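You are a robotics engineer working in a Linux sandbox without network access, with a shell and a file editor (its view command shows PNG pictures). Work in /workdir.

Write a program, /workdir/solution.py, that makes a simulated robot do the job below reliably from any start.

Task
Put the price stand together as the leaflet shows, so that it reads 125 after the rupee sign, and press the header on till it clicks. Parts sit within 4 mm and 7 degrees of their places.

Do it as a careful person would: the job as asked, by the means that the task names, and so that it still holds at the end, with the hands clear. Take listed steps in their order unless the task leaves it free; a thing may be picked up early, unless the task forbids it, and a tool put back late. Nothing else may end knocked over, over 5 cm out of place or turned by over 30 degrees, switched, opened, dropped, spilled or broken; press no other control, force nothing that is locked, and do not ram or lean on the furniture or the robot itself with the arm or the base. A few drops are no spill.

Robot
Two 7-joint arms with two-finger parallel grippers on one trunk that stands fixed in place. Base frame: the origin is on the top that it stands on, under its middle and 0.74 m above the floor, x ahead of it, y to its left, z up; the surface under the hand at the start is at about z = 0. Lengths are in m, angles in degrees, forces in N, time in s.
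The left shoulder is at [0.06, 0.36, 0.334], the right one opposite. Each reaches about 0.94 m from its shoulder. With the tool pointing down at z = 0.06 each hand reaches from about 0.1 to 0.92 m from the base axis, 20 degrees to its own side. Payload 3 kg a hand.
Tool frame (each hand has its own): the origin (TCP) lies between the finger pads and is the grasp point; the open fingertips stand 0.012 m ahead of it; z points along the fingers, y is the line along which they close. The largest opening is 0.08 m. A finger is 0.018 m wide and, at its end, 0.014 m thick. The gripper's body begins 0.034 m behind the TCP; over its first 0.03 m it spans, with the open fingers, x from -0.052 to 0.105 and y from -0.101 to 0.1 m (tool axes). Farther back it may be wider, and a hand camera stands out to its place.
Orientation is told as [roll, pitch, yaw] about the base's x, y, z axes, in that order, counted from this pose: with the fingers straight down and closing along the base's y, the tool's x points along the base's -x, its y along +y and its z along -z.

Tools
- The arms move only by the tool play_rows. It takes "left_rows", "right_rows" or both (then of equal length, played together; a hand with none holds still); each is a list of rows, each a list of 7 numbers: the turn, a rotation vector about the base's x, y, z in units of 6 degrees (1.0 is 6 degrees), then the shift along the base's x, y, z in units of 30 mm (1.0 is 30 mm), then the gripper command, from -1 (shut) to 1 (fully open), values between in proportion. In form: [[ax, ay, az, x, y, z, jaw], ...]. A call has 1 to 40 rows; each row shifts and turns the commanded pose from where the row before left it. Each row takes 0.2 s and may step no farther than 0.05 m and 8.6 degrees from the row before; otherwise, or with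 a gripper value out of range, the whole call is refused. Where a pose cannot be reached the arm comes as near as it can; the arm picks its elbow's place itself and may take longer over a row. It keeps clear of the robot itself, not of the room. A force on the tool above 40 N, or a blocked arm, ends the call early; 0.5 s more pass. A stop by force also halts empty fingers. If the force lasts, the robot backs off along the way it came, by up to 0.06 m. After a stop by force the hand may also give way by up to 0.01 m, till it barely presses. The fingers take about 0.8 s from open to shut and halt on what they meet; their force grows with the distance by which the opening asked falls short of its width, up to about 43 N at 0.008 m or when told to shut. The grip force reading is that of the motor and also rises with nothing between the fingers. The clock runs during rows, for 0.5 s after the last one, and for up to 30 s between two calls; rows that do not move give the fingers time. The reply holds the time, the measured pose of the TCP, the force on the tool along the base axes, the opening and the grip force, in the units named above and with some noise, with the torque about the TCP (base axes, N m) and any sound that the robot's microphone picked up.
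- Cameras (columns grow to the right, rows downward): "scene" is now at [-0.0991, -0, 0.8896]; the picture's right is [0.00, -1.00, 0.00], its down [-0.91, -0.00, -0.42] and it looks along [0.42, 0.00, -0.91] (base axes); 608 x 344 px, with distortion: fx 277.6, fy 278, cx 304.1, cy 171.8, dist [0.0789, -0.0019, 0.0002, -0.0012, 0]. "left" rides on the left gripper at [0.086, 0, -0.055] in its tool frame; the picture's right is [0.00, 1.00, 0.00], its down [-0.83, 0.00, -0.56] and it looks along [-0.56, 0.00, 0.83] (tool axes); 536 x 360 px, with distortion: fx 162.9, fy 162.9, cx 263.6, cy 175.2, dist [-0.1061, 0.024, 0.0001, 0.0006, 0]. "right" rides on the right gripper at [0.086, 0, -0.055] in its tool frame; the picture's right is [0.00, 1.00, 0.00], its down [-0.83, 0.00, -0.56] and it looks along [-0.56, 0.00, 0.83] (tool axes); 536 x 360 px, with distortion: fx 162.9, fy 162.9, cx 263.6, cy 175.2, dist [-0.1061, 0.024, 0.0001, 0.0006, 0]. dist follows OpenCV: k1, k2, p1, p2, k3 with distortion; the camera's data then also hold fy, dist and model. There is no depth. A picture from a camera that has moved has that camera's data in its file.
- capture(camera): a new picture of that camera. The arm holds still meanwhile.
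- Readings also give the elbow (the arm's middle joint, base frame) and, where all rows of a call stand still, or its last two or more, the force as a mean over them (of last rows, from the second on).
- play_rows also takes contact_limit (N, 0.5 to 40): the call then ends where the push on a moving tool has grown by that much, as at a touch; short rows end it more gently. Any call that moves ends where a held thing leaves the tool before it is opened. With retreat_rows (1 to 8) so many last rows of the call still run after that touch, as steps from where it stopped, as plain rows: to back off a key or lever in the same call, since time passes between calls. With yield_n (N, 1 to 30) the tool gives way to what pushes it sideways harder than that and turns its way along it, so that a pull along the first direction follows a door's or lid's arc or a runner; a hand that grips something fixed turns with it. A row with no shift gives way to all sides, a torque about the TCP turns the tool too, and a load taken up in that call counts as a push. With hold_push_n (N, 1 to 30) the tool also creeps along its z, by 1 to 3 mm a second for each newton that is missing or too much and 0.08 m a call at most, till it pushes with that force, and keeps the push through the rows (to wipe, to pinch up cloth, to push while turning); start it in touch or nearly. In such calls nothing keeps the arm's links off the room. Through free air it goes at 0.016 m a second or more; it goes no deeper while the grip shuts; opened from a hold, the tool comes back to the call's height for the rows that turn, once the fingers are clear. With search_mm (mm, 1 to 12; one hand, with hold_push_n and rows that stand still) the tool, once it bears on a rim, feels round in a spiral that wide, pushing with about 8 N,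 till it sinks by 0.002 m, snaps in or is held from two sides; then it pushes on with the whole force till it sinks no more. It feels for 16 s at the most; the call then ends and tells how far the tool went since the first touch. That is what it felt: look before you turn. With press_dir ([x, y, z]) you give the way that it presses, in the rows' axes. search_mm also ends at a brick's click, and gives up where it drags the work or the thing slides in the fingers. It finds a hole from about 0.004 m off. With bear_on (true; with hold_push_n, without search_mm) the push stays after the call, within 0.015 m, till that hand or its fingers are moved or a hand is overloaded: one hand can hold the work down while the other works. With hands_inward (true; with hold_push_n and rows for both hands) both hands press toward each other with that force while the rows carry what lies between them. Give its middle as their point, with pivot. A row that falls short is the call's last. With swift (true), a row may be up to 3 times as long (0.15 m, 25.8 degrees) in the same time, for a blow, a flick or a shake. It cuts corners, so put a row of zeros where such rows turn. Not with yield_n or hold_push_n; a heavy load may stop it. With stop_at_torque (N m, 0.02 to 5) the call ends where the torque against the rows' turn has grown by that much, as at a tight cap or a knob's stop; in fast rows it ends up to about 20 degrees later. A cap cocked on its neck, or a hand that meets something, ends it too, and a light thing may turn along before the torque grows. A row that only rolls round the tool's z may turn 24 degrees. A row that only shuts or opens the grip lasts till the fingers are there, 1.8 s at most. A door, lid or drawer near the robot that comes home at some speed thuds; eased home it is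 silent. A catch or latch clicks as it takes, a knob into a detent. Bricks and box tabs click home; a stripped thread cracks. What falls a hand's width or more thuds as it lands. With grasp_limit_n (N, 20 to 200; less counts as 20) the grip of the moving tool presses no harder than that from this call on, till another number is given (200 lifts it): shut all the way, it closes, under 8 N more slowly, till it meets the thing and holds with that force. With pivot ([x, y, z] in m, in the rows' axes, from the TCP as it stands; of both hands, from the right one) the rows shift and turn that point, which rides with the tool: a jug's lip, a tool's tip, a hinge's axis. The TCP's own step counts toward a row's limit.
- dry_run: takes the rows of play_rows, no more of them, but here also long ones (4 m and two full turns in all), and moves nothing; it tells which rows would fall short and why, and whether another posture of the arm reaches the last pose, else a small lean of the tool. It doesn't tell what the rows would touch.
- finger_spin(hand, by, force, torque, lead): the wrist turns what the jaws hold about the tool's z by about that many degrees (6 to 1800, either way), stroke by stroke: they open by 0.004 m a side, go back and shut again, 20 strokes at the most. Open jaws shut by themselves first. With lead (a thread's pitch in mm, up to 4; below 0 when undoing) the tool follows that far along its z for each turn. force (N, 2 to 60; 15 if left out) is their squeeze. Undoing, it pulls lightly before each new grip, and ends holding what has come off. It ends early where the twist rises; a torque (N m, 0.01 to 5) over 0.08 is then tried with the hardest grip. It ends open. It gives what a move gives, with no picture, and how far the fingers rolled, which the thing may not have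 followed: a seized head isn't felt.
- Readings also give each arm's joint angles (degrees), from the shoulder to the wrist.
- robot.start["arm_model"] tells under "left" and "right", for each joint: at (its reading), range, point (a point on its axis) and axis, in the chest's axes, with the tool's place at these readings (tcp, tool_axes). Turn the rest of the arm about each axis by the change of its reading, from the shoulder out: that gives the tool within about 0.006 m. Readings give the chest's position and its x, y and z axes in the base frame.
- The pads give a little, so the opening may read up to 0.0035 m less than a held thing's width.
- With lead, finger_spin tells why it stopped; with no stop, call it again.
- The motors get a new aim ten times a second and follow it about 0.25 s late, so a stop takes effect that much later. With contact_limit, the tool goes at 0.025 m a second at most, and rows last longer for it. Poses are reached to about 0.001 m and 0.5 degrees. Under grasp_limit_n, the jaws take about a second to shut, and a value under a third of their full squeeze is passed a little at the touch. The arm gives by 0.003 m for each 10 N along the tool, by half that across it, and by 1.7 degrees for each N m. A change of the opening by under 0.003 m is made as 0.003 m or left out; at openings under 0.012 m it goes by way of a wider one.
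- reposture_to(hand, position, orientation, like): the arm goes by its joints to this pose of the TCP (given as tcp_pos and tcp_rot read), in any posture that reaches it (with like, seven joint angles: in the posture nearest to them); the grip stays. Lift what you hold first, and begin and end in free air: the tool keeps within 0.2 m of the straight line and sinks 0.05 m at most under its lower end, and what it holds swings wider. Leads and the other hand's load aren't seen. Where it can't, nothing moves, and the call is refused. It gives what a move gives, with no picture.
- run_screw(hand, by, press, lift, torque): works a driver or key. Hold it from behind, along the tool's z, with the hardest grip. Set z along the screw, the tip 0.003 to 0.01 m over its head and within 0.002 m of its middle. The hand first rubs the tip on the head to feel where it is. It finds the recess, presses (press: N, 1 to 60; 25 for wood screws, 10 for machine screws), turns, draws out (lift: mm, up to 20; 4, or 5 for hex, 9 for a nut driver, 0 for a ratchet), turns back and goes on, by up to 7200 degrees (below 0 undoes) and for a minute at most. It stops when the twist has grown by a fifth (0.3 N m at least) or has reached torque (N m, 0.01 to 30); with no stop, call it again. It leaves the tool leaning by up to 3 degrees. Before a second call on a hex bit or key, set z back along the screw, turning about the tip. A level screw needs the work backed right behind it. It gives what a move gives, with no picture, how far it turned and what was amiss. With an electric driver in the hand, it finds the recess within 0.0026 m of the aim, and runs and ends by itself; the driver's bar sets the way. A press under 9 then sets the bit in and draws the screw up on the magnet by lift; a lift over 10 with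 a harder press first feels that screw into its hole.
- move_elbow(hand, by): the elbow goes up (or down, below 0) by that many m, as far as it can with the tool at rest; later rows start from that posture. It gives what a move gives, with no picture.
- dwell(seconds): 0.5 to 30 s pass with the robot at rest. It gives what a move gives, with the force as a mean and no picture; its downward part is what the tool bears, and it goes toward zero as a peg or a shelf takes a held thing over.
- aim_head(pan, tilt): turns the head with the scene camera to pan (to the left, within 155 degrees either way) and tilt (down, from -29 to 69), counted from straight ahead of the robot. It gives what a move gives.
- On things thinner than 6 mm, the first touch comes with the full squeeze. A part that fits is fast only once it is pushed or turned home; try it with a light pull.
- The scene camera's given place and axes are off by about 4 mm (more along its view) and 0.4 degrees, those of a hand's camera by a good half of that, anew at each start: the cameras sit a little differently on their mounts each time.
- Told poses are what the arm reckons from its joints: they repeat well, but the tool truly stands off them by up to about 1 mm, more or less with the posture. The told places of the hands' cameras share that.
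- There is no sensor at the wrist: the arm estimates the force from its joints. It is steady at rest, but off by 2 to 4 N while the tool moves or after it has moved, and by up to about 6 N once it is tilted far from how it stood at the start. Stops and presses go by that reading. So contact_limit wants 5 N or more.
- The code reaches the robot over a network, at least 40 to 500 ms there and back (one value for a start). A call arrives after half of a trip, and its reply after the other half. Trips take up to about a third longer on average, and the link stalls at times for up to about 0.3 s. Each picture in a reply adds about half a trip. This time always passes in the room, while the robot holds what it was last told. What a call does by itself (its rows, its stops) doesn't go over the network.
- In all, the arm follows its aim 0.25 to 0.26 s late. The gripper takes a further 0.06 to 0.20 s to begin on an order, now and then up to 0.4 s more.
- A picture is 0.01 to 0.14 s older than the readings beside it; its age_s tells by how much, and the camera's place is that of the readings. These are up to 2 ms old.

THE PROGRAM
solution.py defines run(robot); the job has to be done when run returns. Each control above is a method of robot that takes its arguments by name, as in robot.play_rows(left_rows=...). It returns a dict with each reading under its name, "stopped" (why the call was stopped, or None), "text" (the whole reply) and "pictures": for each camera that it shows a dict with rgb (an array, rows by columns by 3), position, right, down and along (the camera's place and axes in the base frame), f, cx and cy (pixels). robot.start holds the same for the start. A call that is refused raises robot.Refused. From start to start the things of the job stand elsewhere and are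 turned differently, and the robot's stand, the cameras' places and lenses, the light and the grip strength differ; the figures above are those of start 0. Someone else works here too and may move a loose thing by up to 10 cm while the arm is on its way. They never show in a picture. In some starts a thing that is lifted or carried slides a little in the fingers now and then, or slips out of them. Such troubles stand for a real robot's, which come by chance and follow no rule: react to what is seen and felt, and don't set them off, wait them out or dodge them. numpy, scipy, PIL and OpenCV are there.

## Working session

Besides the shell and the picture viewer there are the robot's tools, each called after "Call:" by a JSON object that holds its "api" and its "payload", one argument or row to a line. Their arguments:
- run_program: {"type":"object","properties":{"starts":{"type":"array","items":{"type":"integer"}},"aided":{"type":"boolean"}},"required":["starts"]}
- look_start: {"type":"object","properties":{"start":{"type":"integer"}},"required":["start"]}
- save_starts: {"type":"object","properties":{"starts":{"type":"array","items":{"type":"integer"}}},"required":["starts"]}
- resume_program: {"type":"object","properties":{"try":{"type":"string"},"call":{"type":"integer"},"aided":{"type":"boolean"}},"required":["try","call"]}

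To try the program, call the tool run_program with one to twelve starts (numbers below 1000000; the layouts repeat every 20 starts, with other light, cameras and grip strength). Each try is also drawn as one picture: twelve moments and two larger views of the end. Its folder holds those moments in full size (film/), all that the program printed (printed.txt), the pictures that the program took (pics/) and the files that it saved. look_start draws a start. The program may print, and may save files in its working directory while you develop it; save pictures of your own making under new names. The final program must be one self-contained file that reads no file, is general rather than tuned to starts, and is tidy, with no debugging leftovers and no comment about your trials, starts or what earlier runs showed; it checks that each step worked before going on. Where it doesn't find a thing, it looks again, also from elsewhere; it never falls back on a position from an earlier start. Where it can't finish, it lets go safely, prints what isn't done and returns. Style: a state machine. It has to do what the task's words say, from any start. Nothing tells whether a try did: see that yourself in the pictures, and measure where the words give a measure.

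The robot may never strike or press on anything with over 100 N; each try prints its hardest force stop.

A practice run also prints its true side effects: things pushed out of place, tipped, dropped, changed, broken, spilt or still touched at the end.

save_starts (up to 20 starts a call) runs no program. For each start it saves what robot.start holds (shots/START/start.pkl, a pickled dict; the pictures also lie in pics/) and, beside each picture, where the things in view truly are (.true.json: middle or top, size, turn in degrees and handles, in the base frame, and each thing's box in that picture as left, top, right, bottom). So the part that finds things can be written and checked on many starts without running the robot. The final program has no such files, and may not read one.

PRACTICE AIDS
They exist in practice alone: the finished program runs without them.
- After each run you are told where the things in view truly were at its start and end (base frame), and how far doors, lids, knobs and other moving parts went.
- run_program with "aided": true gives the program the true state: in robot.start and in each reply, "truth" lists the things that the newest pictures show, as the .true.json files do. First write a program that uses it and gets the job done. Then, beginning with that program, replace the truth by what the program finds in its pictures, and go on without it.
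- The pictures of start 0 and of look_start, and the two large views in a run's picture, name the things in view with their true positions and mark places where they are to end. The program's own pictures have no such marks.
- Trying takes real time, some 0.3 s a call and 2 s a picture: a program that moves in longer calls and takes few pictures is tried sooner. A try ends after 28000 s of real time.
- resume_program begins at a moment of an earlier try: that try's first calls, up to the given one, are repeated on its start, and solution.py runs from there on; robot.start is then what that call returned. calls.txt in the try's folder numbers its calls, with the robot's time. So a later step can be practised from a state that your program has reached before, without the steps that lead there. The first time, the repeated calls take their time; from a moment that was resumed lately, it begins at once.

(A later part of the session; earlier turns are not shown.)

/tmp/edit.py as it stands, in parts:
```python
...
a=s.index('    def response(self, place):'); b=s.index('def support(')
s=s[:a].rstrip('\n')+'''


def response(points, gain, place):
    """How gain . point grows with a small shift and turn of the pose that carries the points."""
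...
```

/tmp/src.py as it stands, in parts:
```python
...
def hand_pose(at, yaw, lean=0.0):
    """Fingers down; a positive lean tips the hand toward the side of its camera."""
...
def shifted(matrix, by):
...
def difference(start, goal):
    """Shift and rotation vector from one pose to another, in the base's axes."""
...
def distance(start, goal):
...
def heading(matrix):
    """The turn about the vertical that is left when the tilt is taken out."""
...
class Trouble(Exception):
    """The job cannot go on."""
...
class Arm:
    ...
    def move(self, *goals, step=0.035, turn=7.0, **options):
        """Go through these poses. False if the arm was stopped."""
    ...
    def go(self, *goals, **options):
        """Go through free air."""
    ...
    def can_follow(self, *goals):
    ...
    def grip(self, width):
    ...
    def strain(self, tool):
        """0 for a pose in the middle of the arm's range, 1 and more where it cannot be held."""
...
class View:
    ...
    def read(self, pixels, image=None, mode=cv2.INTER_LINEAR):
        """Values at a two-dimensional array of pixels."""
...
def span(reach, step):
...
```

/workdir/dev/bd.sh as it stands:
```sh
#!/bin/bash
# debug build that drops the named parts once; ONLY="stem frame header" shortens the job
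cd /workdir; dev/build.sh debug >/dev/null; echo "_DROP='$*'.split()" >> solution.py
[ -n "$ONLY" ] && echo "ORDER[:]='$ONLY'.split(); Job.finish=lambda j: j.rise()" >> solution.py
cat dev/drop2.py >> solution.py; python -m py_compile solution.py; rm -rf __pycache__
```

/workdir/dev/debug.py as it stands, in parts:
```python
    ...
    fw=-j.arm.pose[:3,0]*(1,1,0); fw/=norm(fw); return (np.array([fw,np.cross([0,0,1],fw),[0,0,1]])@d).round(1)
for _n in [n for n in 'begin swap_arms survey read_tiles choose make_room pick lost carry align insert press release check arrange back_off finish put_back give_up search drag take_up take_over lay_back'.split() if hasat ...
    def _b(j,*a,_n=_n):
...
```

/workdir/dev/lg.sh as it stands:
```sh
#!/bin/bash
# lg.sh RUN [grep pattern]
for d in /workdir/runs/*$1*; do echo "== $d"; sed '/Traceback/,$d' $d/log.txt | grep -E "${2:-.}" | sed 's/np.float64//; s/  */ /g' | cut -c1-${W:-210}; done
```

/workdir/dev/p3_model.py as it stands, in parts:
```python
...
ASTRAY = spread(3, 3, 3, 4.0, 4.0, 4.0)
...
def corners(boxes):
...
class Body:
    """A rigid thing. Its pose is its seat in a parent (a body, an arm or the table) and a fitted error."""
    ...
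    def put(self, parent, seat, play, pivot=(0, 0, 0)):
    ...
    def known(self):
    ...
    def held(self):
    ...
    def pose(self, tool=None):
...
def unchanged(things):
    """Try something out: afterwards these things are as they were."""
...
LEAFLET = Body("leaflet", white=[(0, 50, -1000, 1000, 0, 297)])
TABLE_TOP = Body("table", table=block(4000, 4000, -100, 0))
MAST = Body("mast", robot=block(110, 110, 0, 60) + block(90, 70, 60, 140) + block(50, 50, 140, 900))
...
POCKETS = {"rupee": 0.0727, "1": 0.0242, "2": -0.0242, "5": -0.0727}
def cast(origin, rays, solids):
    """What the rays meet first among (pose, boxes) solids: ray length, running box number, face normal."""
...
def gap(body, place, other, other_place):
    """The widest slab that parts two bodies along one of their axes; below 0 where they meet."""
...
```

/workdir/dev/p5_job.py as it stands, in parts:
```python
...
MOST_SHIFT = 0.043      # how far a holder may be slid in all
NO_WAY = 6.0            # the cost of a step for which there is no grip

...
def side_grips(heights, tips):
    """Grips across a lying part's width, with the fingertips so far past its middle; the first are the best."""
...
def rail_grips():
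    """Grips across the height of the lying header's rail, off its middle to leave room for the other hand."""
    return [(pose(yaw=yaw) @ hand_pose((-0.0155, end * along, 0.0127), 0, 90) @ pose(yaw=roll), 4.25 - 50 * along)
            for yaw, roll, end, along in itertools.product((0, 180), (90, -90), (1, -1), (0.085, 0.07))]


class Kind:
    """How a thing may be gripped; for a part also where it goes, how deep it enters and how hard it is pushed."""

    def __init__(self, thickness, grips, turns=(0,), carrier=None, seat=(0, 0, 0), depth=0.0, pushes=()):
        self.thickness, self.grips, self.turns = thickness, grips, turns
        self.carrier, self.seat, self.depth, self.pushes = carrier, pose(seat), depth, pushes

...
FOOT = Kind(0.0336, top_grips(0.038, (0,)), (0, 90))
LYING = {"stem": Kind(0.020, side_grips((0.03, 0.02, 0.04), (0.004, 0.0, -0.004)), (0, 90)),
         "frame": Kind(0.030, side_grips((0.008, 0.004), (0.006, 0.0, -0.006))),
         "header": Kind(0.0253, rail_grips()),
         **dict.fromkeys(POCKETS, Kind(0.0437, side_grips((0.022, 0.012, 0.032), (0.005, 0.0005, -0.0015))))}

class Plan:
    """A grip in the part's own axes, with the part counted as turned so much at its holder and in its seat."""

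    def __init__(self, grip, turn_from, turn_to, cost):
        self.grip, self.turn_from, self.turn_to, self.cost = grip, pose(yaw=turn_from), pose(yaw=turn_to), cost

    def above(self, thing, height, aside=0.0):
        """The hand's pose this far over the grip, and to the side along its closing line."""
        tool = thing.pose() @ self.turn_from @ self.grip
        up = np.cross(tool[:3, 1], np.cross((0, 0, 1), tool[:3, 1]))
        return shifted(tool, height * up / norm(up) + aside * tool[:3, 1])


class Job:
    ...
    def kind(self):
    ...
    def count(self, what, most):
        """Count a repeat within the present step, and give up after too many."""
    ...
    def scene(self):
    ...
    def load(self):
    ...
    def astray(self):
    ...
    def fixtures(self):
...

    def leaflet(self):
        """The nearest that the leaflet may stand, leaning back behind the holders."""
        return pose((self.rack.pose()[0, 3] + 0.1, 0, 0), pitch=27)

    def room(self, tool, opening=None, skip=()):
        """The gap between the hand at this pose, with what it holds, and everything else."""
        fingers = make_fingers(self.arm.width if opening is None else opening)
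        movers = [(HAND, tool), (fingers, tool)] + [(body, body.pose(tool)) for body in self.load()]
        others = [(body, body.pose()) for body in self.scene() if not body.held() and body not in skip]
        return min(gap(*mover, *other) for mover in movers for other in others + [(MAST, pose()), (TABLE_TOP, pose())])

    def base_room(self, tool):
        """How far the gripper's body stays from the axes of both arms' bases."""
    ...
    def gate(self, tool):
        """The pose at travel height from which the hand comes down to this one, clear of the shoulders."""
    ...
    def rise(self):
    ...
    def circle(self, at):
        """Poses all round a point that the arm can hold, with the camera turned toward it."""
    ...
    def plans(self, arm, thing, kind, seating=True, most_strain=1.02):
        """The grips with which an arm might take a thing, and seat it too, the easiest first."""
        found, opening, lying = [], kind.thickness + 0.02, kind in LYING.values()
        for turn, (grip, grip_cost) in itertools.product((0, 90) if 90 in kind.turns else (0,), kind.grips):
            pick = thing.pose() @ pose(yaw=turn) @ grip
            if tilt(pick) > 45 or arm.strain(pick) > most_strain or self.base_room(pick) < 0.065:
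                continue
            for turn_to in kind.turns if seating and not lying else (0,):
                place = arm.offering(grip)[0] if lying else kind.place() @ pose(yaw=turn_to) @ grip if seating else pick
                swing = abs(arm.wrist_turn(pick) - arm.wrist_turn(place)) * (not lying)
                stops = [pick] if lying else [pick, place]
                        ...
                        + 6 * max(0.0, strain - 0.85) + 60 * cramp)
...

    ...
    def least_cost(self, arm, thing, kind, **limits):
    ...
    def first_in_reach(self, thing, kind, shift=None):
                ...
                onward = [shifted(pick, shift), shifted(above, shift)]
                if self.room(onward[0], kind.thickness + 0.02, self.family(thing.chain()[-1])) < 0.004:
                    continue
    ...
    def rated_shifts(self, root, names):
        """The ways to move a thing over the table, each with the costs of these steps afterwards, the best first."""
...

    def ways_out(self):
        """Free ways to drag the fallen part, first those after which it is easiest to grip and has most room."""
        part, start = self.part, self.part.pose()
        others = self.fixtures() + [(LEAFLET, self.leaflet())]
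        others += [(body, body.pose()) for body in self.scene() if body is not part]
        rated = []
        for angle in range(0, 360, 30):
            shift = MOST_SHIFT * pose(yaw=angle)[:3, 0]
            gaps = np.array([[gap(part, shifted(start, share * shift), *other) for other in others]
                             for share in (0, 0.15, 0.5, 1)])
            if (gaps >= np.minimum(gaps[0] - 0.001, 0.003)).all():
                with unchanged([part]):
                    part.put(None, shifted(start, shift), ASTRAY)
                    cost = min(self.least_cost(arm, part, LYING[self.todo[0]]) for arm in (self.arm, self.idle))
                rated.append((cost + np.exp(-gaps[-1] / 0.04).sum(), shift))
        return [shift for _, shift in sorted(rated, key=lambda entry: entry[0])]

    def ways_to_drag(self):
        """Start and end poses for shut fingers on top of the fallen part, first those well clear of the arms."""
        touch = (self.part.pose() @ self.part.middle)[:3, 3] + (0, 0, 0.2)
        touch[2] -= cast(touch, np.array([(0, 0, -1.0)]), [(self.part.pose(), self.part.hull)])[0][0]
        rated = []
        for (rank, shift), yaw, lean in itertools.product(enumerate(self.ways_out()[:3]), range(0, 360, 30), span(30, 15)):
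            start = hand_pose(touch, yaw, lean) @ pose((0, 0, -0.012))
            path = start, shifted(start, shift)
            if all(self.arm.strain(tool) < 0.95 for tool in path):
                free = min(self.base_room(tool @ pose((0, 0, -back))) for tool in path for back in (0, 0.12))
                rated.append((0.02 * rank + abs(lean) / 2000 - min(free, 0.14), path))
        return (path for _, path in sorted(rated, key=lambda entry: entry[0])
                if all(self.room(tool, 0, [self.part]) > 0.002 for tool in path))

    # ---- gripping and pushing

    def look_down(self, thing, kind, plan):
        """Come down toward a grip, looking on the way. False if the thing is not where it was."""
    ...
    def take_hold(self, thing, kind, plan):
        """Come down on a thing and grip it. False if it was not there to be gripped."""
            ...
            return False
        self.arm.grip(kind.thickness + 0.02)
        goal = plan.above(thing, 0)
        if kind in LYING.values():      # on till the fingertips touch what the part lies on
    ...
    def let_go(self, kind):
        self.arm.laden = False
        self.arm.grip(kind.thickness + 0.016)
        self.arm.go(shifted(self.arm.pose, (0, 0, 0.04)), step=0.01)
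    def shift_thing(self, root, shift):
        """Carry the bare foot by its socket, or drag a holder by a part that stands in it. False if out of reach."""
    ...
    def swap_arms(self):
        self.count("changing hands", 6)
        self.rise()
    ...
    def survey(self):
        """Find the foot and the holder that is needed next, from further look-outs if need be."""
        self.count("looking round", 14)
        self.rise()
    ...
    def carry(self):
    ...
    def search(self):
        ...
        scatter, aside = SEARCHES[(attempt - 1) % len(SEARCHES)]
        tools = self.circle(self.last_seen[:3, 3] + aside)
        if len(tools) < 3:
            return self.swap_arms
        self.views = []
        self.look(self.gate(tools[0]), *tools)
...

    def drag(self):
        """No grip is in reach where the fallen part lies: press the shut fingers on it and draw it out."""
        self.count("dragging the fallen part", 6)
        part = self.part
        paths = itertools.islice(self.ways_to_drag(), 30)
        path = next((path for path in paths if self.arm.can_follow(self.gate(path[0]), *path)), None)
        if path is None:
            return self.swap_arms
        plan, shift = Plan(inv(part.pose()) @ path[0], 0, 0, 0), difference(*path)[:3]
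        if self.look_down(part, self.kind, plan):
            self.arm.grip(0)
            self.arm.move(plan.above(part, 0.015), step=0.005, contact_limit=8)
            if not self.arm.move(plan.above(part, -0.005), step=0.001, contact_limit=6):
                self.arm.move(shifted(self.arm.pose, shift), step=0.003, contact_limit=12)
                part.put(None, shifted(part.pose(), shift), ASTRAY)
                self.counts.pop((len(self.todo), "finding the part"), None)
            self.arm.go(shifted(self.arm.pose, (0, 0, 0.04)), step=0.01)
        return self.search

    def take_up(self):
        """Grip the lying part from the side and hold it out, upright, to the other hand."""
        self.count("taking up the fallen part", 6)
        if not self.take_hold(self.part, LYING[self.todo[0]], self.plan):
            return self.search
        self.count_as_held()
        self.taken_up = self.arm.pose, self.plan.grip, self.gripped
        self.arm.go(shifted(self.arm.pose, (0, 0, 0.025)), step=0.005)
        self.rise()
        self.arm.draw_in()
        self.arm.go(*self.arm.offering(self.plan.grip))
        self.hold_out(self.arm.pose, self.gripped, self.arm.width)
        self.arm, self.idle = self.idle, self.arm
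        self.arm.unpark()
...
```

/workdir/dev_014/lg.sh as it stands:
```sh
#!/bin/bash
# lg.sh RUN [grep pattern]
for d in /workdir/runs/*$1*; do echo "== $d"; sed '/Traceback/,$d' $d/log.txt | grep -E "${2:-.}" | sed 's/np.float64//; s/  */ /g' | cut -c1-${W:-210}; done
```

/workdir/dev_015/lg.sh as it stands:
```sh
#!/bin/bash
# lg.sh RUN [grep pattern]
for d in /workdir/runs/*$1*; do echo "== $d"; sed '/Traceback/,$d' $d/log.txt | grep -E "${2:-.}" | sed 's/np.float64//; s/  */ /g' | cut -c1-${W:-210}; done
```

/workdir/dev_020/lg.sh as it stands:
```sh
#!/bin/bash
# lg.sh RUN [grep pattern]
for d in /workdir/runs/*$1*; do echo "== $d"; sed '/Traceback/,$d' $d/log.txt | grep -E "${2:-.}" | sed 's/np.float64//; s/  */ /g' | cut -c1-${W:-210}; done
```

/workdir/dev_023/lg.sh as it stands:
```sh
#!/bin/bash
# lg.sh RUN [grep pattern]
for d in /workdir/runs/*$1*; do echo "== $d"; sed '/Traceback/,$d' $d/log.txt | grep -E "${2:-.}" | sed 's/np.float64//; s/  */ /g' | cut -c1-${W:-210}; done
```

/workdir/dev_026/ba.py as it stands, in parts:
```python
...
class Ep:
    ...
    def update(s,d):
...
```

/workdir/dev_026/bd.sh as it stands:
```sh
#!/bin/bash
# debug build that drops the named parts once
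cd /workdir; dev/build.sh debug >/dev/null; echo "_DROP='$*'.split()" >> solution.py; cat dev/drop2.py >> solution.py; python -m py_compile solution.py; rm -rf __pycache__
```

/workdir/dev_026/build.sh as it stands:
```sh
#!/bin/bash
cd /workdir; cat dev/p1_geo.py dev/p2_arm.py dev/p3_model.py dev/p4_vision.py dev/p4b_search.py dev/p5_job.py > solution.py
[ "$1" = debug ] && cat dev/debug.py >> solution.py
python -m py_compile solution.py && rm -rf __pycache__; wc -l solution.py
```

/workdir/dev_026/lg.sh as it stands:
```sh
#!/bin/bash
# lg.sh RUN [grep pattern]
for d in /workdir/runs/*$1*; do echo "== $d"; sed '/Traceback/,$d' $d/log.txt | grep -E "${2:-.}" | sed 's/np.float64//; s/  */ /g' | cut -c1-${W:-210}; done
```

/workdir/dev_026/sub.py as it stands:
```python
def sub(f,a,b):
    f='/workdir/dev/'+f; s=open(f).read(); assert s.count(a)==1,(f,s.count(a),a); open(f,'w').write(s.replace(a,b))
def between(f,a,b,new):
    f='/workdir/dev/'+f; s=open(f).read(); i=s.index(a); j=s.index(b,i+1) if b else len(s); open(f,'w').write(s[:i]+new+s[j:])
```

```bash
cd /workdir && cp -r dev dev_029 && python - <<'E'
exec(open('/workdir/dev/sub.py').read())
sub('p3_model.py','''TABLE_TOP = Body(''','''RIB_AND_PEG = Body("rib and peg", wood=[(-12.7, -7.7, -89, 89, 18, 33), (55, 74.6, -9.8, 9.8, 18, 33)])
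TABLE_TOP = Body(''')
f='p5_job.py'
sub(f,'''    def __init__(self, thickness, grips, turns=(0,), carrier=None, seat=(0, 0, 0), depth=0.0, pushes=()):
        self.thickness, self.grips, self.turns = thickness, grips, turns
''','''    def __init__(self, thickness, grips, turns=(0,), carrier=None, seat=(0, 0, 0), depth=0.0, pushes=(), spare=0.02):
        self.thickness, self.opening, self.grips, self.turns = thickness, thickness + spare, grips, turns
''')
between(f,'LYING = {','class Plan:','''LYING = {"stem": Kind(0.020, side_grips((0.03, 0.02, 0.04, 0.012), (0.004, 0.0, -0.004)), (0, 90), spare=0.012),
         "frame": Kind(0.030, side_grips((0.008, 0.004), (0.006, 0.0, -0.006)), spare=0.012),
         "header": Kind(0.0253, rail_grips(), spare=0.012)}
LYING.update(dict.fromkeys(POCKETS, Kind(0.0437, side_grips((0.022, 0.012, 0.032), (0.005, 0.0005, -0.0015)),
                                         spare=0.012)))


''')
sub(f,'''    return [(pose(yaw=yaw) @ hand_pose((-0.0155, end * along, 0.0127), 0, 90) @ pose(yaw=roll), 4.25 - 50 * along)
            for yaw, roll, end, along in itertools.product((0, 180), (90, -90), (1, -1), (0.085, 0.07))]''',
'''    return [(pose(yaw=yaw) @ hand_pose((tip - 0.012, end * along, 0.0127), 0, 90) @ pose(yaw=roll),
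             4.25 - 50 * along + 100 * (0.003 - tip))
            for yaw, roll, end, along, tip
            in itertools.product((0, 180), (90, -90), (1, -1), (0.085, 0.07), (0.003, -0.0035))]''')
sub(f,'''        others = [(body, body.pose()) for body in self.scene() if not body.held() and body not in skip]
        return min(gap(*mover, *other) for mover in movers for other in others + [(MAST, pose()), (TABLE_TOP, pose())])
''','''        others = [(body, body.pose()) for body in self.scene() if not body.held() and body not in skip]
        others += [(MAST, pose()), (TABLE_TOP, pose())] + self.studs() * (not self.load())
        return min(gap(*mover, *other) for mover in movers for other in others)
''')
sub(f,'''    def leaflet(self):''','''    def studs(self):
        """What stands up from the parts holder; it matters only beside a fallen part."""
        return [(RIB_AND_PEG, self.board.pose())] if self.todo and self.astray() and self.board.known() else []

    def leaflet(self):''')
sub(f,'''        found, opening, lying = [], kind.thickness + 0.02, kind in LYING.values()''','''        found, opening, lying = [], kind.opening, kind in LYING.values()''')
sub(f,'''self.room(onward[0], kind.thickness + 0.02, self''','''self.room(onward[0], kind.opening, self''')
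sub(f,'''        self.arm.grip(kind.thickness + 0.02)
        goal''','''        self.arm.grip(kind.opening)
        goal''')
sub(f,'''        self.arm.grip(kind.thickness + 0.016)''','''        self.arm.grip(kind.opening - 0.004)''')
between(f,'    def ways_out(self):','    # ---- gripping and pushing','''    def ways_out(self):
        """Free ways to drag the fallen part, first those after which it is easiest to grip and has most room."""
        part, start, rated = self.part, self.part.pose(), []
        others = self.fixtures() + self.studs() + [(LEAFLET, self.leaflet())]
        others += [(body, body.pose()) for body in self.scene() if body is not part]
        for angle in heading(self.homes[part][0].pose()) + np.arange(0, 360, 30):
            shift = DRAG * pose(yaw=angle)[:3, 0]
            gaps = np.array([[gap(part, shifted(start, share * shift), *other) for other in others]
                             for share in (0, 0.15, 0.5, 1)])
            if (gaps >= np.minimum(gaps[0] - 0.003, 0.003)).all():
                with unchanged([part]):
                    part.put(None, shifted(start, shift), ASTRAY)
                    cost = min(self.least_cost(arm, part, LYING[self.todo[0]]) for arm in (self.arm, self.idle))
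                rated.append((cost + np.exp(-gaps[-1] / 0.04).sum(), shift))
        return [shift for _, shift in sorted(rated, key=lambda entry: entry[0])]

    def ways_to_drag(self):
        """Start and end poses for shut fingers on top of the fallen part, first those well clear of the arms."""
        part, rated = self.part, []
        size = np.ptp(corners(part.hull), axis=(0, 1))
        for (rank, shift), off_centre in itertools.product(enumerate(self.ways_out()[:3]), (0, 0.38, -0.38)):
            touch = carry(part.pose() @ part.middle, off_centre * size * (size == size.max())) + (0, 0, 0.2)
            touch[2] -= min(0.2, cast(touch, np.array([(0, 0, -1.0)]), [(part.pose(), part.hull)])[0][0])
            for yaw, lean in itertools.product(range(0, 360, 30), span(30, 15)):
                start = hand_pose(touch, yaw, lean) @ pose((0, 0, -0.012))
                path = start, shifted(start, shift)
                free = min(self.base_room(tool @ pose((0, 0, -back))) for tool in path for back in (0, 0.12))
                if free > 0.075 and all(self.arm.strain(tool) < 1 for tool in path):
                    rated.append((0.02 * rank + abs(off_centre) / 20 + abs(lean) / 2000 - min(free, 0.14), path))
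        return (path for _, path in sorted(rated, key=lambda entry: entry[0])
                if all(self.room(tool, 0, [part]) > 0.002 for tool in path))

''')
sub(f,'''NO_WAY = 6.0 ''','''DRAG = 0.05             # how far a fallen part is dragged at a time
NO_WAY = 6.0 ''')
sub(f,'''        tools = self.circle(self.last_seen[:3, 3] + aside)
        if len(tools) < 3:
            return self.swap_arms
''','''        circles = (self.circle(self.last_seen[:3, 3] + np.multiply(share, aside)) for share in (1, 0.5, 0))
        tools = next((tools for tools in circles if len(tools) >= 3), None)
        if tools is None:
            return self.swap_arms
''')
between(f,'    def drag(self):','    def take_up(self):','''    def drag(self):
        """The fallen part cannot be gripped where it lies: press the shut fingers on it and draw it out."""
        self.count("dragging the fallen part", 10)
        self.rise()
        part, paths = self.part, itertools.islice(self.ways_to_drag(), 50)
        path = next((path for path in paths if self.arm.can_follow(self.gate(path[0]), *path)), None)
        if path is None:
            self.dead_ends.add((self.arm, "drag"))
            return self.clear_away if (self.idle, "drag") in self.dead_ends else self.swap_arms
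        plan, shift = Plan(inv(part.pose()) @ path[0], 0, 0, 0), difference(*path)[:3]
        if self.look_down(part, self.kind, plan):
            self.arm.grip(0)
            self.arm.move(plan.above(part, 0.012), step=0.005, contact_limit=8)
            if not self.arm.move(plan.above(part, -0.012), step=0.001, contact_limit=6):
                self.arm.move(shifted(self.arm.pose, shift), step=0.002, hold_push_n=8, press_dir=[0, 0, -1])
                part.put(None, shifted(part.pose(), shift), ASTRAY)
                self.counts.pop((len(self.todo), "finding the part"), None)
            self.arm.go(shifted(self.arm.pose, (0, 0, 0.04)), step=0.01)
        return self.search

    def clear_away(self):
        """Slide the holder away from the fallen part, to give the hand room."""
        attempt, holder = self.count("making room by the fallen part", 3), self.homes[self.part][0]
        shifts = sorted((shift for _, shift in self.rated_shifts(holder, [])),
                        key=lambda shift: -distance(shifted(holder.pose(), shift), self.part.pose()))
        if any(self.shift_thing(holder, shift) for shift in shifts[:4]):
            return self.search
        if attempt > 1:
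            raise Trouble("the fallen part is out of reach")
        return self.swap_arms

''')
sub(f,'''        self.count("taking up the fallen part", 6)
        if not self.take_hold(self.part, LYING[self.todo[0]], self.plan):
            return self.search
''','''        attempt = self.count("taking up the fallen part", 6)
        if not self.take_hold(self.part, LYING[self.todo[0]], self.plan):
            return self.search if attempt % 2 else self.drag
''')
sub(f,'''self.count("changing hands", 6)''','''self.count("changing hands", 12)''')
sub(f,'''self.count("looking round", 14)''','''self.count("looking round", 20)''')
sub('debug.py','search drag take_up','search drag clear_away take_up')
E
grep -n "def source" -A4 dev/p5_job.py; sed -n '/def rail_grips/,/^class/p' dev/p5_job.py; git -C /workdir status 2>/dev/null | head -1
```

```text
134:    def source(self):
135-        """The thing on the table that is needed next, besides the foot."""
136-        return self.part.chain()[-1] if self.tiles_read() else self.rack
137-
138-    def astray(self):
def rail_grips():
    """Grips across the height of the lying header's rail, off its middle to leave room for the other hand."""
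    return [(pose(yaw=yaw) @ hand_pose((tip - 0.012, end * along, 0.0127), 0, 90) @ pose(yaw=roll),
             4.25 - 50 * along + 100 * (0.003 - tip))
            for yaw, roll, end, along, tip
            in itertools.product((0, 180), (90, -90), (1, -1), (0.085, 0.07), (0.003, -0.0035))]


class Kind:
```

```bash
cd /workdir && python - <<'E'
exec(open('/workdir/dev/sub.py').read())
f='p5_job.py'
between(f,'def rail_grips','class Kind:','''def rail_grips():
    """Grips across the height of the lying header's rail: deep beside its plate's end, or shallow in front of it."""
    places = (0.096, 0.003, 0.0), (0.085, -0.0035, 0.7), (0.07, -0.0035, 1.0), (0.1, 0.003, 0.5)
    return [(pose(yaw=yaw) @ hand_pose((tip - 0.012, end * along, 0.0127), 0, 90) @ pose(yaw=roll), cost)
            for yaw, roll, end, (along, tip, cost) in itertools.product((0, 180), (90, -90), (1, -1), places)]


''')
E
ONLY="stem frame header" dev/bd.sh stem frame header; tail -3 solution.py
```

```text
        j.arm.laden=False; j.arm.grip(0.08); j.robot.log('DROP',j.todo[0]); raise Slipped()
    return _carry(j)
_dropping.__name__='carry'; Job.carry=_dropping
```

Call:
{"api": "run_program", "payload": {
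  "starts": [140,152,151,171],
  "aided": true
}}

```text
start 140: the program ran to its end; ended at 770 s after 509 calls; force stops 0; side effects: none; picture: runs/032_start140/film.png
truly, at the start (base frame, m): price stand foot middle [0.293, 0.029, 0.023], turned -23.0 degrees; square stem middle [0.213, 0.269, 0.049], turned -83.0 degrees; price frame middle [0.345, 0.285, 0.057], turned -83.0 degrees; rupee sign tile middle [0.235, -0.211, 0.043], turned -102.0 degrees; figure one tile middle [0.289, -0.289, 0.065], turned -102.0 degrees; figure two tile middle [0.317, -0.164, 0.065], turned -102.0 degrees; figure five tile middle [0.249, -0.149, 0.043], turned -102.0 degrees; offer header middle [0.271, 0.276, 0.053], turned -83.0 degrees; price stand leaflet middle [0.502, 0.03, 0.133], turned -90.0 degrees; parts holder middle [0.281, 0.277, 0.017], turned -83.0 degrees; figure three tile middle [0.303, -0.226, 0.065], turned -102.0 degrees
truly, at the end (base frame, m): price stand foot middle [0.293, 0.029, 0.023], turned -23.0 degrees; square stem middle [0.153, 0.276, 0.01], turned 121.0 degrees; price frame middle [0.379, 0.271, 0.057], turned -84.0 degrees; rupee sign tile middle [0.235, -0.211, 0.043], turned -102.0 degrees; figure one tile middle [0.289, -0.289, 0.065], turned -102.0 degrees; figure two tile middle [0.317, -0.164, 0.065], turned -102.0 degrees; figure five tile middle [0.249, -0.149, 0.043], turned -102.0 degrees; offer header middle [0.304, 0.266, 0.053], turned -85.0 degrees; figure three tile middle [0.303, -0.226, 0.065], turned -102.0 degrees; price stand leaflet middle [0.516, 0.027, 0.133], turned -93.0 degrees; tile holder middle [0.269, -0.219, 0.02], turned -102.0 degrees; figure seven tile middle [0.221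, -0.274, 0.043], turned -102.0 degrees; rakhi packet middle [-0.035, -0.675, 0.009], turned -87.0 degrees
Not done: stem, frame, header (dragging the fallen part did not succeed)

start 152: the program ran to its end; ended at 780 s after 497 calls; force stops 0; side effects: none; picture: runs/032_start152/film.png
truly, at the start (base frame, m): price stand foot middle [0.229, 0.008, 0.023], turned 51.0 degrees; square stem middle [0.21, 0.254, 0.049], turned -84.0 degrees; price frame middle [0.343, 0.267, 0.057], turned -84.0 degrees; rupee sign tile middle [0.245, -0.206, 0.043], turned -93.0 degrees; figure one tile middle [0.312, -0.273, 0.065], turned -93.0 degrees; figure two tile middle [0.318, -0.146, 0.065], turned -93.0 degrees; figure five tile middle [0.248, -0.142, 0.043], turned -93.0 degrees; offer header middle [0.268, 0.259, 0.053], turned -84.0 degrees; figure three tile middle [0.315, -0.21, 0.065], turned -93.0 degrees; price stand leaflet middle [0.514, -0.014, 0.133], turned -90.0 degrees; tile holder middle [0.28, -0.208, 0.02], turned -93.0 degrees; figure seven tile middle [0.242, -0.27, 0.043], turned -93.0 degrees; parts holder middle [0.278, 0.26, 0.017], turned -84.0 degrees
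truly, at the end (base frame, m): price stand foot middle [0.229, 0.007, 0.023], turned 51.0 degrees; square stem middle [0.229, 0.008, 0.057], turned -39.0 degrees; price frame middle [0.229, 0.007, 0.118], turned -129.0 degrees; rupee sign tile middle [0.245, -0.206, 0.043], turned -93.0 degrees; figure one tile middle [0.312, -0.273, 0.065], turned -93.0 degrees; figure two tile middle [0.318, -0.146, 0.065], turned -93.0 degrees; figure five tile middle [0.248, -0.142, 0.043], turned -93.0 degrees; offer header middle [0.229, 0.007, 0.192], turned -129.0 degrees; figure three tile middle [0.315, -0.21, 0.065], turned -93.0 degrees; parts holder middle [0.279, 0.261, 0.017], turned -85.0 degrees; price stand leaflet middle [0.517, -0.015, 0.133], turned -91.0 degrees; tile holder middle [0.28, -0.208, 0.02], turned -93.0 degrees; rakhi packet middle [-0.035, -0.675, 0.009], turned -87.0 degrees; figure seven tile middle [0.242, -0.27, 0.043], turned -93.0 degrees

start 151: the program ran to its end; ended at 460 s after 323 calls; force stops 0; side effects: stand frame was dropped, not set down; stand header was dropped, not set down; picture: runs/032_start151/film.png
truly, at the start (base frame, m): price stand foot middle [0.246, 0.025, 0.023], turned -51.0 degrees; square stem middle [0.21, 0.252, 0.049], turned -75.0 degrees; price frame middle [0.338, 0.286, 0.057], turned -75.0 degrees; rupee sign tile middle [0.218, -0.207, 0.043], turned -101.0 degrees; figure one tile middle [0.274, -0.284, 0.065], turned -101.0 degrees; figure two tile middle [0.299, -0.158, 0.065], turned -101.0 degrees; figure five tile middle [0.231, -0.145, 0.043], turned -101.0 degrees; offer header middle [0.266, 0.267, 0.053], turned -75.0 degrees; price stand leaflet middle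 [0.536, 0.003, 0.133], turned -93.0 degrees; figure three tile middle [0.287, -0.221, 0.065], turned -101.0 degrees; tile holder middle [0.252, -0.214, 0.02], turned -101.0 degrees; figure seven tile middle [0.205, -0.27, 0.043], turned -101.0 degrees; parts holder middle [0.275, 0.269, 0.017], turned -75.0 degrees
truly, at the end (base frame, m): price stand foot middle [0.246, 0.025, 0.023], turned -51.0 degrees; square stem middle [0.246, 0.025, 0.057], turned -51.0 degrees; price frame middle [0.246, 0.025, 0.118], turned -141.0 degrees; rupee sign tile middle [0.218, -0.207, 0.043], turned -101.0 degrees; figure one tile middle [0.274, -0.284, 0.065], turned -101.0 degrees; figure two tile middle [0.299, -0.158, 0.065], turned -101.0 degrees; figure five tile middle [0.231, -0.145, 0.043], turned -101.0 degrees; offer header middle [0.246, 0.025, 0.192], turned -140.0 degrees; parts holder middle [0.274, 0.269, 0.017], turned -76.0 degrees; figure three tile middle [0.287, -0.221, 0.065], turned -101.0 degrees; price stand leaflet middle [0.536, 0.001, 0.133], turned -93.0 degrees; tile holder middle [0.252, -0.214, 0.02], turned -101.0 degrees

start 171: the program ran to its end; ended at 903 s after 598 calls; force stops 1, the hardest at 66 N; side effects: stand frame was dropped, not set down; stand header was dropped, not set down; picture: runs/032_start171/film.png
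truly, at the start (base frame, m): price stand foot middle [0.246, 0.025, 0.023], turned -51.0 degrees; square stem middle [0.21, 0.252, 0.049], turned -75.0 degrees; price frame middle [0.338, 0.286, 0.057], turned -75.0 degrees; rupee sign tile middle [0.218, -0.207, 0.043], turned -101.0 degrees; figure one tile middle [0.274, -0.284, 0.065], turned -101.0 degrees; figure two tile middle [0.299, -0.158, 0.065], turned -101.0 degrees; figure five tile middle [0.231, -0.145, 0.043], turned -101.0 degrees; offer header middle [0.266, 0.267, 0.053], turned -75.0 degrees; price stand leaflet middle [0.536, 0.003, 0.133], turned -93.0 degrees; figure three tile middle [0.287, -0.221, 0.065], turned -101.0 degrees; tile holder middle [0.252, -0.214, 0.02], turned -101.0 degrees; parts holder middle [0.275, 0.269, 0.017], turned -75.0 degrees; figure seven tile middle [0.205, -0.27, 0.043], turned -101.0 degrees
truly, at the end (base frame, m): price stand foot middle [0.246, 0.025, 0.023], turned -51.0 degrees; square stem middle [0.246, 0.025, 0.057], turned 129.0 degrees; price frame middle [0.246, 0.025, 0.118], turned -140.0 degrees; rupee sign tile middle [0.218, -0.207, 0.043], turned -101.0 degrees; figure one tile middle [0.274, -0.284, 0.065], turned -101.0 degrees; figure two tile middle [0.299, -0.158, 0.065], turned -101.0 degrees; figure five tile middle [0.231, -0.145, 0.043], turned -101.0 degrees; offer header middle [0.246, 0.025, 0.192], turned -141.0 degrees; figure three tile middle [0.287, -0.221, 0.065], turned -101.0 degrees; parts holder middle [0.266, 0.267, 0.017], turned -75.0 degrees; price stand leaflet middle [0.539, 0.002, 0.133], turned -94.0 degrees; tile holder middle [0.252, -0.214, 0.02], turned -101.0 degrees; figure seven tile middle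 [0.205, -0.27, 0.043], turned -101.0 degrees
```

```bash
cd /workdir && cat > dev/rl.sh <<'E'
#!/bin/bash
# rl.sh RUN: the recovery story, short
W=${W:-150} /workdir/dev/lg.sh $1 'DROP|DRAG|TAKE|LAY|found|plan|hold |!!|ways|CLEAR|slide |BACK|LOST|SWAP|GIVE|Error|SLIDE' | grep -v 'heard: \(thud\|snap\)$' | sed -E 's/^ ?([0-9]+) [0-9.]+ /\1 /; s/play_rows //; s/ hand out of reach, approached as far as the arm can//; s/the arm would //; s/[]['"'"']//g'
E
chmod +x dev/rl.sh; dev/rl.sh 032_start140; dev/rl.sh 032_start171
```

```text
== /workdir/runs/032_start140
20 SWAP_ARMS stem l 
36 plan r stem c0.5  0. 0. 73. y90 l0 90>90
49 DROP stem
49 LOST stem r h=164.7 F= 1.1 0.8 -0.9 w=79.4 
69 found q0.74 170.9 269.2 22.4 tilt 105 up0 truth (0.17, 0.267, 0.023, 106)
69 DRAG stem r 
69 ways 5, -49, -40, -29, -19, -45
106 found q0.73 167.1 271.6 21.1 tilt 103 up0 truth (0.166, 0.27, 0.022, 105)
106 DRAG stem r 
106 ways 5, -49, -40, -29, -19, -45
129 SWAP_ARMS stem r 
144 DRAG stem l 
144 ways 5, -49, -40, -29, -19, -45
144 CLEAR_AWAY stem l 
144 plan l header None
145 plan l frame c1.8  0. 0. 68. y-90 l-16 0>0
159 slide parts holder 42. 0. 0. True 41. 0. 0.
160 SWAP_ARMS stem l 
193 found q0.70 170.4 273.9 10.1 tilt 89 up0 truth (0.169, 0.273, 0.01, 90)
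193 DRAG stem r 
193 ways 4, -49, -21, -45, -41, -28
227 found q0.73 165.1 273.2 9.6 tilt 89 up0 truth (0.164, 0.272, 0.01, 90)
227 DRAG stem r 
227 ways 3, -49, -21, -45, -41, -28
261 found q0.65 161.4 275.2 9.3 tilt 88 up0 truth (0.16, 0.274, 0.01, 90)
261 DRAG stem r 
261 ways 3, -49, -21, -45, -41, -28
297 found q0.68 158.1 276.8 9.5 tilt 88 up0 truth (0.157, 0.275, 0.01, 90)
297 DRAG stem r 
297 ways 3, -49, 28, -41, -21, -45, -41, -28
333 found q0.65 154.7 277.5 9.2 tilt 88 up0 truth (0.153, 0.276, 0.01, 90)
333 DRAG stem r 
333 ways 28, -41, 3, -49, -21, -45, -41, -28
383 SWAP_ARMS stem r 
398 DRAG stem l 
398 ways 28, -41, 3, -49, -21, -45, -41, -28
398 CLEAR_AWAY stem l 
398 plan l header None
399 plan l frame c0.4  0. 0. 68. y-90 l0 0>0
414 slide parts holder  -8. -14. 0. True  32. -13. 0.
415 SWAP_ARMS stem l 
448 found q0.63 154.4 277.6 9.4 tilt 88 up0 truth (0.153, 0.276, 0.01, 90)
448 DRAG stem r 
448 ways 3, -49, -21, -45, -41, -28
494 SWAP_ARMS stem r 
509 DRAG stem l 
509 GIVE_UP stem l 
== /workdir/runs/032_start171
20 SWAP_ARMS stem l 
36 plan r stem c0.8  0. 0. 73. y90 l0 0>90
49 DROP stem
49 LOST stem r h=87.5 F=-0.9 -0.1 -0.5 w=79.5 
70 found q0.91 169.3 242.1 21.  tilt 108 up0 truth (0.169, 0.241, 0.023, 108)
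71 plan r stem c4.7  8. -0. 12. y0 l-74 0>0
71 TAKE_UP stem r 
81 hold True -0.1 0.7 -5.3 0.4 -0.2 -0.4 w20.0
88 TAKE_OVER stem l 
89 plan l stem c0.3  0. 0. 73. y90 l0 0>-90
99 hold True  0.6 -0.1 0.1 -0.1 -0.1 0.1 w20.0
130 SWAP_ARMS frame l 
146 plan r frame c0.4  0. 0. 68. y90 l0 0>0
161 DROP frame
161 LOST frame r h=112.1 F=-1.2 -0.6 -1.4 w=79.9 
181 found q0.93 449.4 295.4 11.4 tilt 97 up1 truth (0.449, 0.295, 0.012, 98)
182 plan r frame c1.2 -6. 0. 8. y0 l90 0>0
182 TAKE_UP frame r 
192 hold True  0.3 0.2 -4.8 0.1 0.1 0.  w30.0
199 TAKE_OVER frame l 
200 plan l frame c0.9  0. 0. 68. y-90 l0 0>0
213 hold True  0. -0. 0.8 -0.1 -0.1 -0.1 w14.1
261 SWAP_ARMS header l 
277 plan r header c0.4  0. 0. 50. y90 l0 0>0
292 !! {} heard: thud, thud
292 DROP header
292 LOST header r h=12.7 F= 0.6 -0.7 -0.2 w=79.5 
313 found q0.98 327.8 283. 34.5 tilt 72 up1 truth (0.327, 0.282, 0.035, 73)
313 DRAG header r 
313 ways -34, 35, -13, -48, -12, 48
344 found q0.90 293.7 319.4 30.6 tilt 80 up1 truth (0.293, 0.319, 0.031, 80)
345 plan r header None
345 DRAG header r 
345 ways 12, -48, -12, 48
376 found q0.91 306.8 271.8 30.7 tilt 80 up1 truth (0.306, 0.271, 0.031, 80)
376 DRAG header r 
376 ways -12, 48
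407 found q0.91 294.4 319.6 30.8 tilt 80 up1 truth (0.294, 0.319, 0.031, 80)
408 plan r header None
408 DRAG header r 
408 ways 12, -48, -12, 48
439 found q0.96 305.3 273.6 30.3 tilt 80 up1 truth (0.305, 0.273, 0.031, 80)
439 DRAG header r 
439 ways -12, 48
470 found q0.95 292.7 320.8 30.3 tilt 80 up1 truth (0.292, 0.32, 0.031, 80)
471 plan r header None
471 DRAG header r 
471 ways -12, 48, 12, -48
500 found q0.99 280.2 367. 26.5 tilt 90 up1 truth (0.28, 0.366, 0.027, 90)
501 plan r header c1.1 -16. -85. 13. y90 l0 0>0
501 TAKE_UP header r 
513 hold False  0.5 -0.6 37.9 0.1 -0.3 -0.3 w32.9
532 found q0.99 276. 367.7 26.3 tilt 89 up1 truth (0.276, 0.367, 0.027, 90)
533 plan r header c1.1 -16. -85. 13. y90 l0 0>0
533 TAKE_UP header r 
543 hold True -0.1 0.3 -1.6 0.1 0. 0.4 w24.1
550 TAKE_OVER header l 
551 plan l header c2.9  0. 0. 50. y-90 l0 0>0
560 hold True  0.2 -0.2 0.4 -0.1 0. -0.1 w4.1
565 !! reposture_to {hand: right, position: 0.42, -0.3601, 0.38, orientation: 0, 0, 0, like: 0, -36.0, 0, 140, 0, 65, 0} STOP st
565 BACK_OFF header l h=194.9 F= 0.9 -0.8 0.7 w=4.1 
591 !! {contact_limit: 25} STOP heard: snap | stopped in row 13 (left hand): touch
```

```bash
cd /workdir && cat > dev/calls.py <<'E'
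"""calls.py RUN_startN from to"""
import pickle,sys,numpy as np
c=pickle.load(open(f'/workdir/runs/{sys.argv[1]}/rec.pkl','rb'))['calls']
for i in range(int(sys.argv[2])-1,int(sys.argv[3])):
    n,k,r=c[i]
    if n=='capture': continue
    if isinstance(r,str): print(i+1,n,r[:150]); continue
    h=k.get('hand') or ('left' if 'left_rows' in k else 'right')
    if n=='dry_run': print(i+1,'dry',r['text'].split('(')[-1][:110]); continue
    print(i+1,n[:4],h[0],{a[:7]:(b if 'rows' not in a else len(b)) for a,b in k.items() if a not in('hand','like')}, r.get(h+'_tcp_pos'),r.get(h+'_tcp_rot'),'F',r.get(h+'_contact_force'),'w',r.get(h+'_width'),[round(q) for q in r.get(h+'_joint angles')] if len(sys.argv)>4 else '',(r.get('stopped') or '')[:60 if n=='play_rows' else 200])
E
python dev/calls.py 032_start171 544 570 q; python dev/calls.py 032_start171 345 345;python dev/calls.py 032_start171 408 408; python dev/calls.py 032_start171 501 513; python dev/calls.py 032_start140 194 212
```

```text
544 play r {'right_r': 5} [0.2735, 0.2813, 0.0732] [0.0, 5.6, 103.6] F [0.8, -0.5, -0.8] w 0.0241 [22, 80, 75, 87, -79, 81, 3] 
545 play r {'right_r': 7} [0.3033, 0.2807, 0.2997] [0.0, 5.6, 103.6] F [-2.0, -1.8, -1.9] w 0.0241 [22, 67, 88, 77, -67, 99, -4] 
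546 play r {'right_r': 12} [0.1947, -0.0034, 0.3796] [0.0, 5.6, 103.6] F [-0.8, 0.4, 0.4] w 0.0241 [-25, 72, 125, 134, -51, 105, 15] 
547 play r {'right_r': 23} [0.3999, -0.04, 0.3712] [-54.7, 0.4, 149.9] F [-3.6, -2.4, 0.7] w 0.0241 [-73, 74, 109, 154, -99, 35, -49] 
548 repo l {'positio': [0.21214257422665178, 0.686170803333194, 0.38], 'orienta': [0, 0, 65]} [0.2129, 0.6861, 0.3799] [0.0, -0.2, 65.2] F [-1.2, 0.5, 0.6] w 0.0699 [-69, -36, 3, 146, 2, 70, -2] 
549 repo l {'positio': [0.42, 0.3599, 0.38], 'orienta': [0, 0, 0]} [0.4201, 0.3602, 0.3802] [-0.1, 0.3, 0.2] F [-0.3, 0.5, 1.1] w 0.0699 [-1, -36, 1, 145, 1, 71, 0] 
550 play l {'left_ro': 5} [0.4197, 0.3606, 0.5302] [0.0, 0.0, 0.1] F [0.2, -0.8, -0.3] w 0.0699 [-1, -34, 1, 122, 0, 92, 0] 
551 dry every row is in reach
552 play l {'left_ro': 9} [0.3563, 0.053, 0.5301] [-35.0, -0.4, -30.4] F [-0.4, 0.4, 0.7] w 0.0599 [19, -27, 8, 121, 39, 88, -6] 
554 play l {'left_ro': 3} [0.3495, 0.0398, 0.4584] [-35.4, -0.4, -30.4] F [1.1, -0.7, 1.7] w 0.0599 [20, -27, 11, 131, 41, 79, -10] 
556 play l {'left_ro': 2} [0.3527, 0.0487, 0.4219] [-35.9, -0.7, -29.9] F [0.8, -1.3, 0.9] w 0.0599 [20, -27, 10, 136, 42, 75, -14] 
558 play l {'left_ro': 1} [0.3529, 0.0487, 0.4221] [-35.4, -0.6, -29.9] F [1.1, -2.1, 0.8] w 0.0241 [20, -27, 10, 136, 42, 75, -14] 
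559 play l {'left_ro': 8, 'contact': 8} [0.3429, 0.0312, 0.3927] [-34.9, 0.8, -28.9] F [0.8, -0.6, 0.7] w 0.0241 [21, -26, 13, 139, 44, 70, -12] 
560 play l {'left_ro': 1} [0.3428, 0.0312, 0.3927] [-34.9, 0.7, -29.0] F [0.9, -0.8, 0.7] w 0.0041 [21, -26, 13, 139, 44, 70, -12] 
561 play r {'right_r': 1} [0.3994, -0.0398, 0.3708] [-54.7, -0.1, 150.0] F [-2.8, -1.2, -0.6] w 0.044 [-73, 74, 109, 154, -99, 35, -49] 
562 play r {'right_r': 6} [0.3625, -0.1038, 0.4227] [-54.7, -0.1, 150.0] F [-0.2, -2.6, -0.3] w 0.044 [-88, 84, 122, 163, -79, 42, -63] 
563 play r {'right_r': 8} [0.4204, -0.3598, 0.3711] [-0.3, 0.0, 150.1] F [-1.8, -2.1, 0.1] w 0.044 [-102, 74, 127, 141, -51, 98, -102] 
564 play r {'right_r': 3} [0.44, -0.3594, 0.3788] [-0.2, 0.0, 150.1] F [-2.5, -1.8, 1.6] w 0.044 [-100, 72, 126, 138, -51, 98, -103] 
565 repo r {'positio': [0.42, -0.3601, 0.38], 'orienta': [0, 0, 0]} [0.5043, -0.2675, 0.3361] [27.7, -1.2, 103.4] F [-6.0, 1.0, 1.1] w 0.044 [-71, 16, 88, 114, -11, 94, -80] stopped (right hand): the force on the tool passed its limit at 66 N (the readings are from after the stop); the commanded pose is now the measured one
566 play l {'left_ro': 3} [0.3435, 0.0311, 0.4232] [-34.8, 0.7, -28.9] F [1.5, -1.0, -1.5] w 0.0041 [21, -27, 12, 136, 42, 74, -10] 
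567 play l {'left_ro': 7} [0.2999, 0.0105, 0.3195] [0.0, -0.3, 0.2] F [-0.7, -0.9, 0.7] w 0.0041 [12, -27, 41, 142, 20, 61, 40] 
569 play l {'left_ro': 7} [0.3203, -0.1006, 0.32] [-0.1, 0.2, -45.3] F [-0.9, 0.6, -0.4] w 0.0041 [14, -3, 46, 123, 3, 59, 13] 
345 dry row 5: the arm would meet the other arm; short by 0.062 m and 0.0 degrees; another posture of the arm reaches 
408 dry row 5: the arm would meet the other arm; short by 0.057 m and 0.0 degrees; another posture of the arm reaches 
501 dry every row is in reach
502 play r {'right_r': 15} [0.2981, 0.2821, 0.3001] [0.0, 5.7, 104.0] F [0.6, -0.1, 0.0] w 0.0599  
504 play r {'right_r': 6} [0.3074, 0.2885, 0.1106] [0.1, 5.8, 104.3] F [-1.7, -1.1, 1.1] w 0.0599  
506 play r {'right_r': 2} [0.2791, 0.2811, 0.0854] [-0.1, 5.7, 104.2] F [0.4, -1.3, 0.4] w 0.0599  
508 play r {'right_r': 1} [0.2789, 0.2812, 0.0852] [0.1, 5.7, 104.3] F [0.5, -1.4, 0.4] w 0.037  
509 play r {'right_r': 7, 'contact': 8} [0.2792, 0.2803, 0.0545] [-0.1, 5.4, 104.2] F [-0.8, -2.5, 0.8] w 0.037  
510 play r {'right_r': 11, 'contact': 6} [0.2793, 0.28, 0.0473] [-0.6, 5.5, 104.2] F [-1.8, -2.5, 1.4] w 0.037  stopped in row 11 (right hand): the force on the tool change
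511 play r {'right_r': 1} [0.2797, 0.2805, 0.0489] [-0.7, 5.4, 103.8] F [0.2, -1.5, 3.6] w 0.0  
512 play r {'right_r': 1} [0.2789, 0.2802, 0.0483] [-0.8, 5.3, 103.8] F [-1.6, 0.9, 2.9] w 0.0329  
513 play r {'right_r': 4} [0.2794, 0.2801, 0.0873] [-0.7, 5.4, 103.8] F [-1.7, -2.1, -1.0] w 0.0329  
194 dry row 10: the arm would meet the robot's body; short by 0.028 m and 0.0 degrees; another posture of the arm reac
195 dry row 9: the arm would meet the robot's body; short by 0.034 m and 0.0 degrees; another posture of the arm reach
196 dry row 12: the arm would meet the robot's body; short by 0.025 m and 0.0 degrees; another posture of the arm reac
197 dry every row is in reach
198 play r {'right_r': 13} [0.1684, 0.2493, 0.2985] [0.1, -29.9, 119.9] F [1.1, -0.6, 2.3] w 0.06  
200 play r {'right_r': 7} [0.122, 0.2346, 0.0909] [-0.1, -29.9, 120.2] F [0.0, -2.0, 1.0] w 0.06  
202 play r {'right_r': 2} [0.1481, 0.2487, 0.0655] [-0.2, -30.2, 120.2] F [-1.2, -1.1, 2.6] w 0.06  
204 play r {'right_r': 1} [0.1482, 0.2485, 0.0656] [-0.2, -30.2, 120.2] F [-1.3, -0.9, 2.5] w 0.0  
205 play r {'right_r': 5, 'contact': 8} [0.1488, 0.2495, 0.0421] [0.1, -31.5, 119.5] F [-0.4, -0.1, 3.5] w 0.0  
206 play r {'right_r': 24, 'contact': 6} [0.1491, 0.2501, 0.0361] [0.1, -31.5, 119.5] F [0.6, -1.0, 3.2] w 0.0  stopped in row 11 (right hand): the force on the tool change
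207 play r {'right_r': 26, 'hold_pu': 8, 'press_d': [0, 0, -1]} [0.1534, 0.2022, 0.0159] [-0.1, -31.8, 119.6] F [-1.2, 6.2, 8.5] w 0.0  
208 play r {'right_r': 5} [0.1536, 0.1996, 0.0528] [-0.1, -31.8, 119.6] F [0.5, 1.3, 0.3] w 0.0  
209 play r {'right_r': 8} [0.1537, 0.1999, 0.2997] [0.1, -31.5, 119.3] F [-0.8, 0.4, 0.7] w 0.0798  
210 dry every row is in reach
211 dry every row is in reach
212 dry every row is in reach
```

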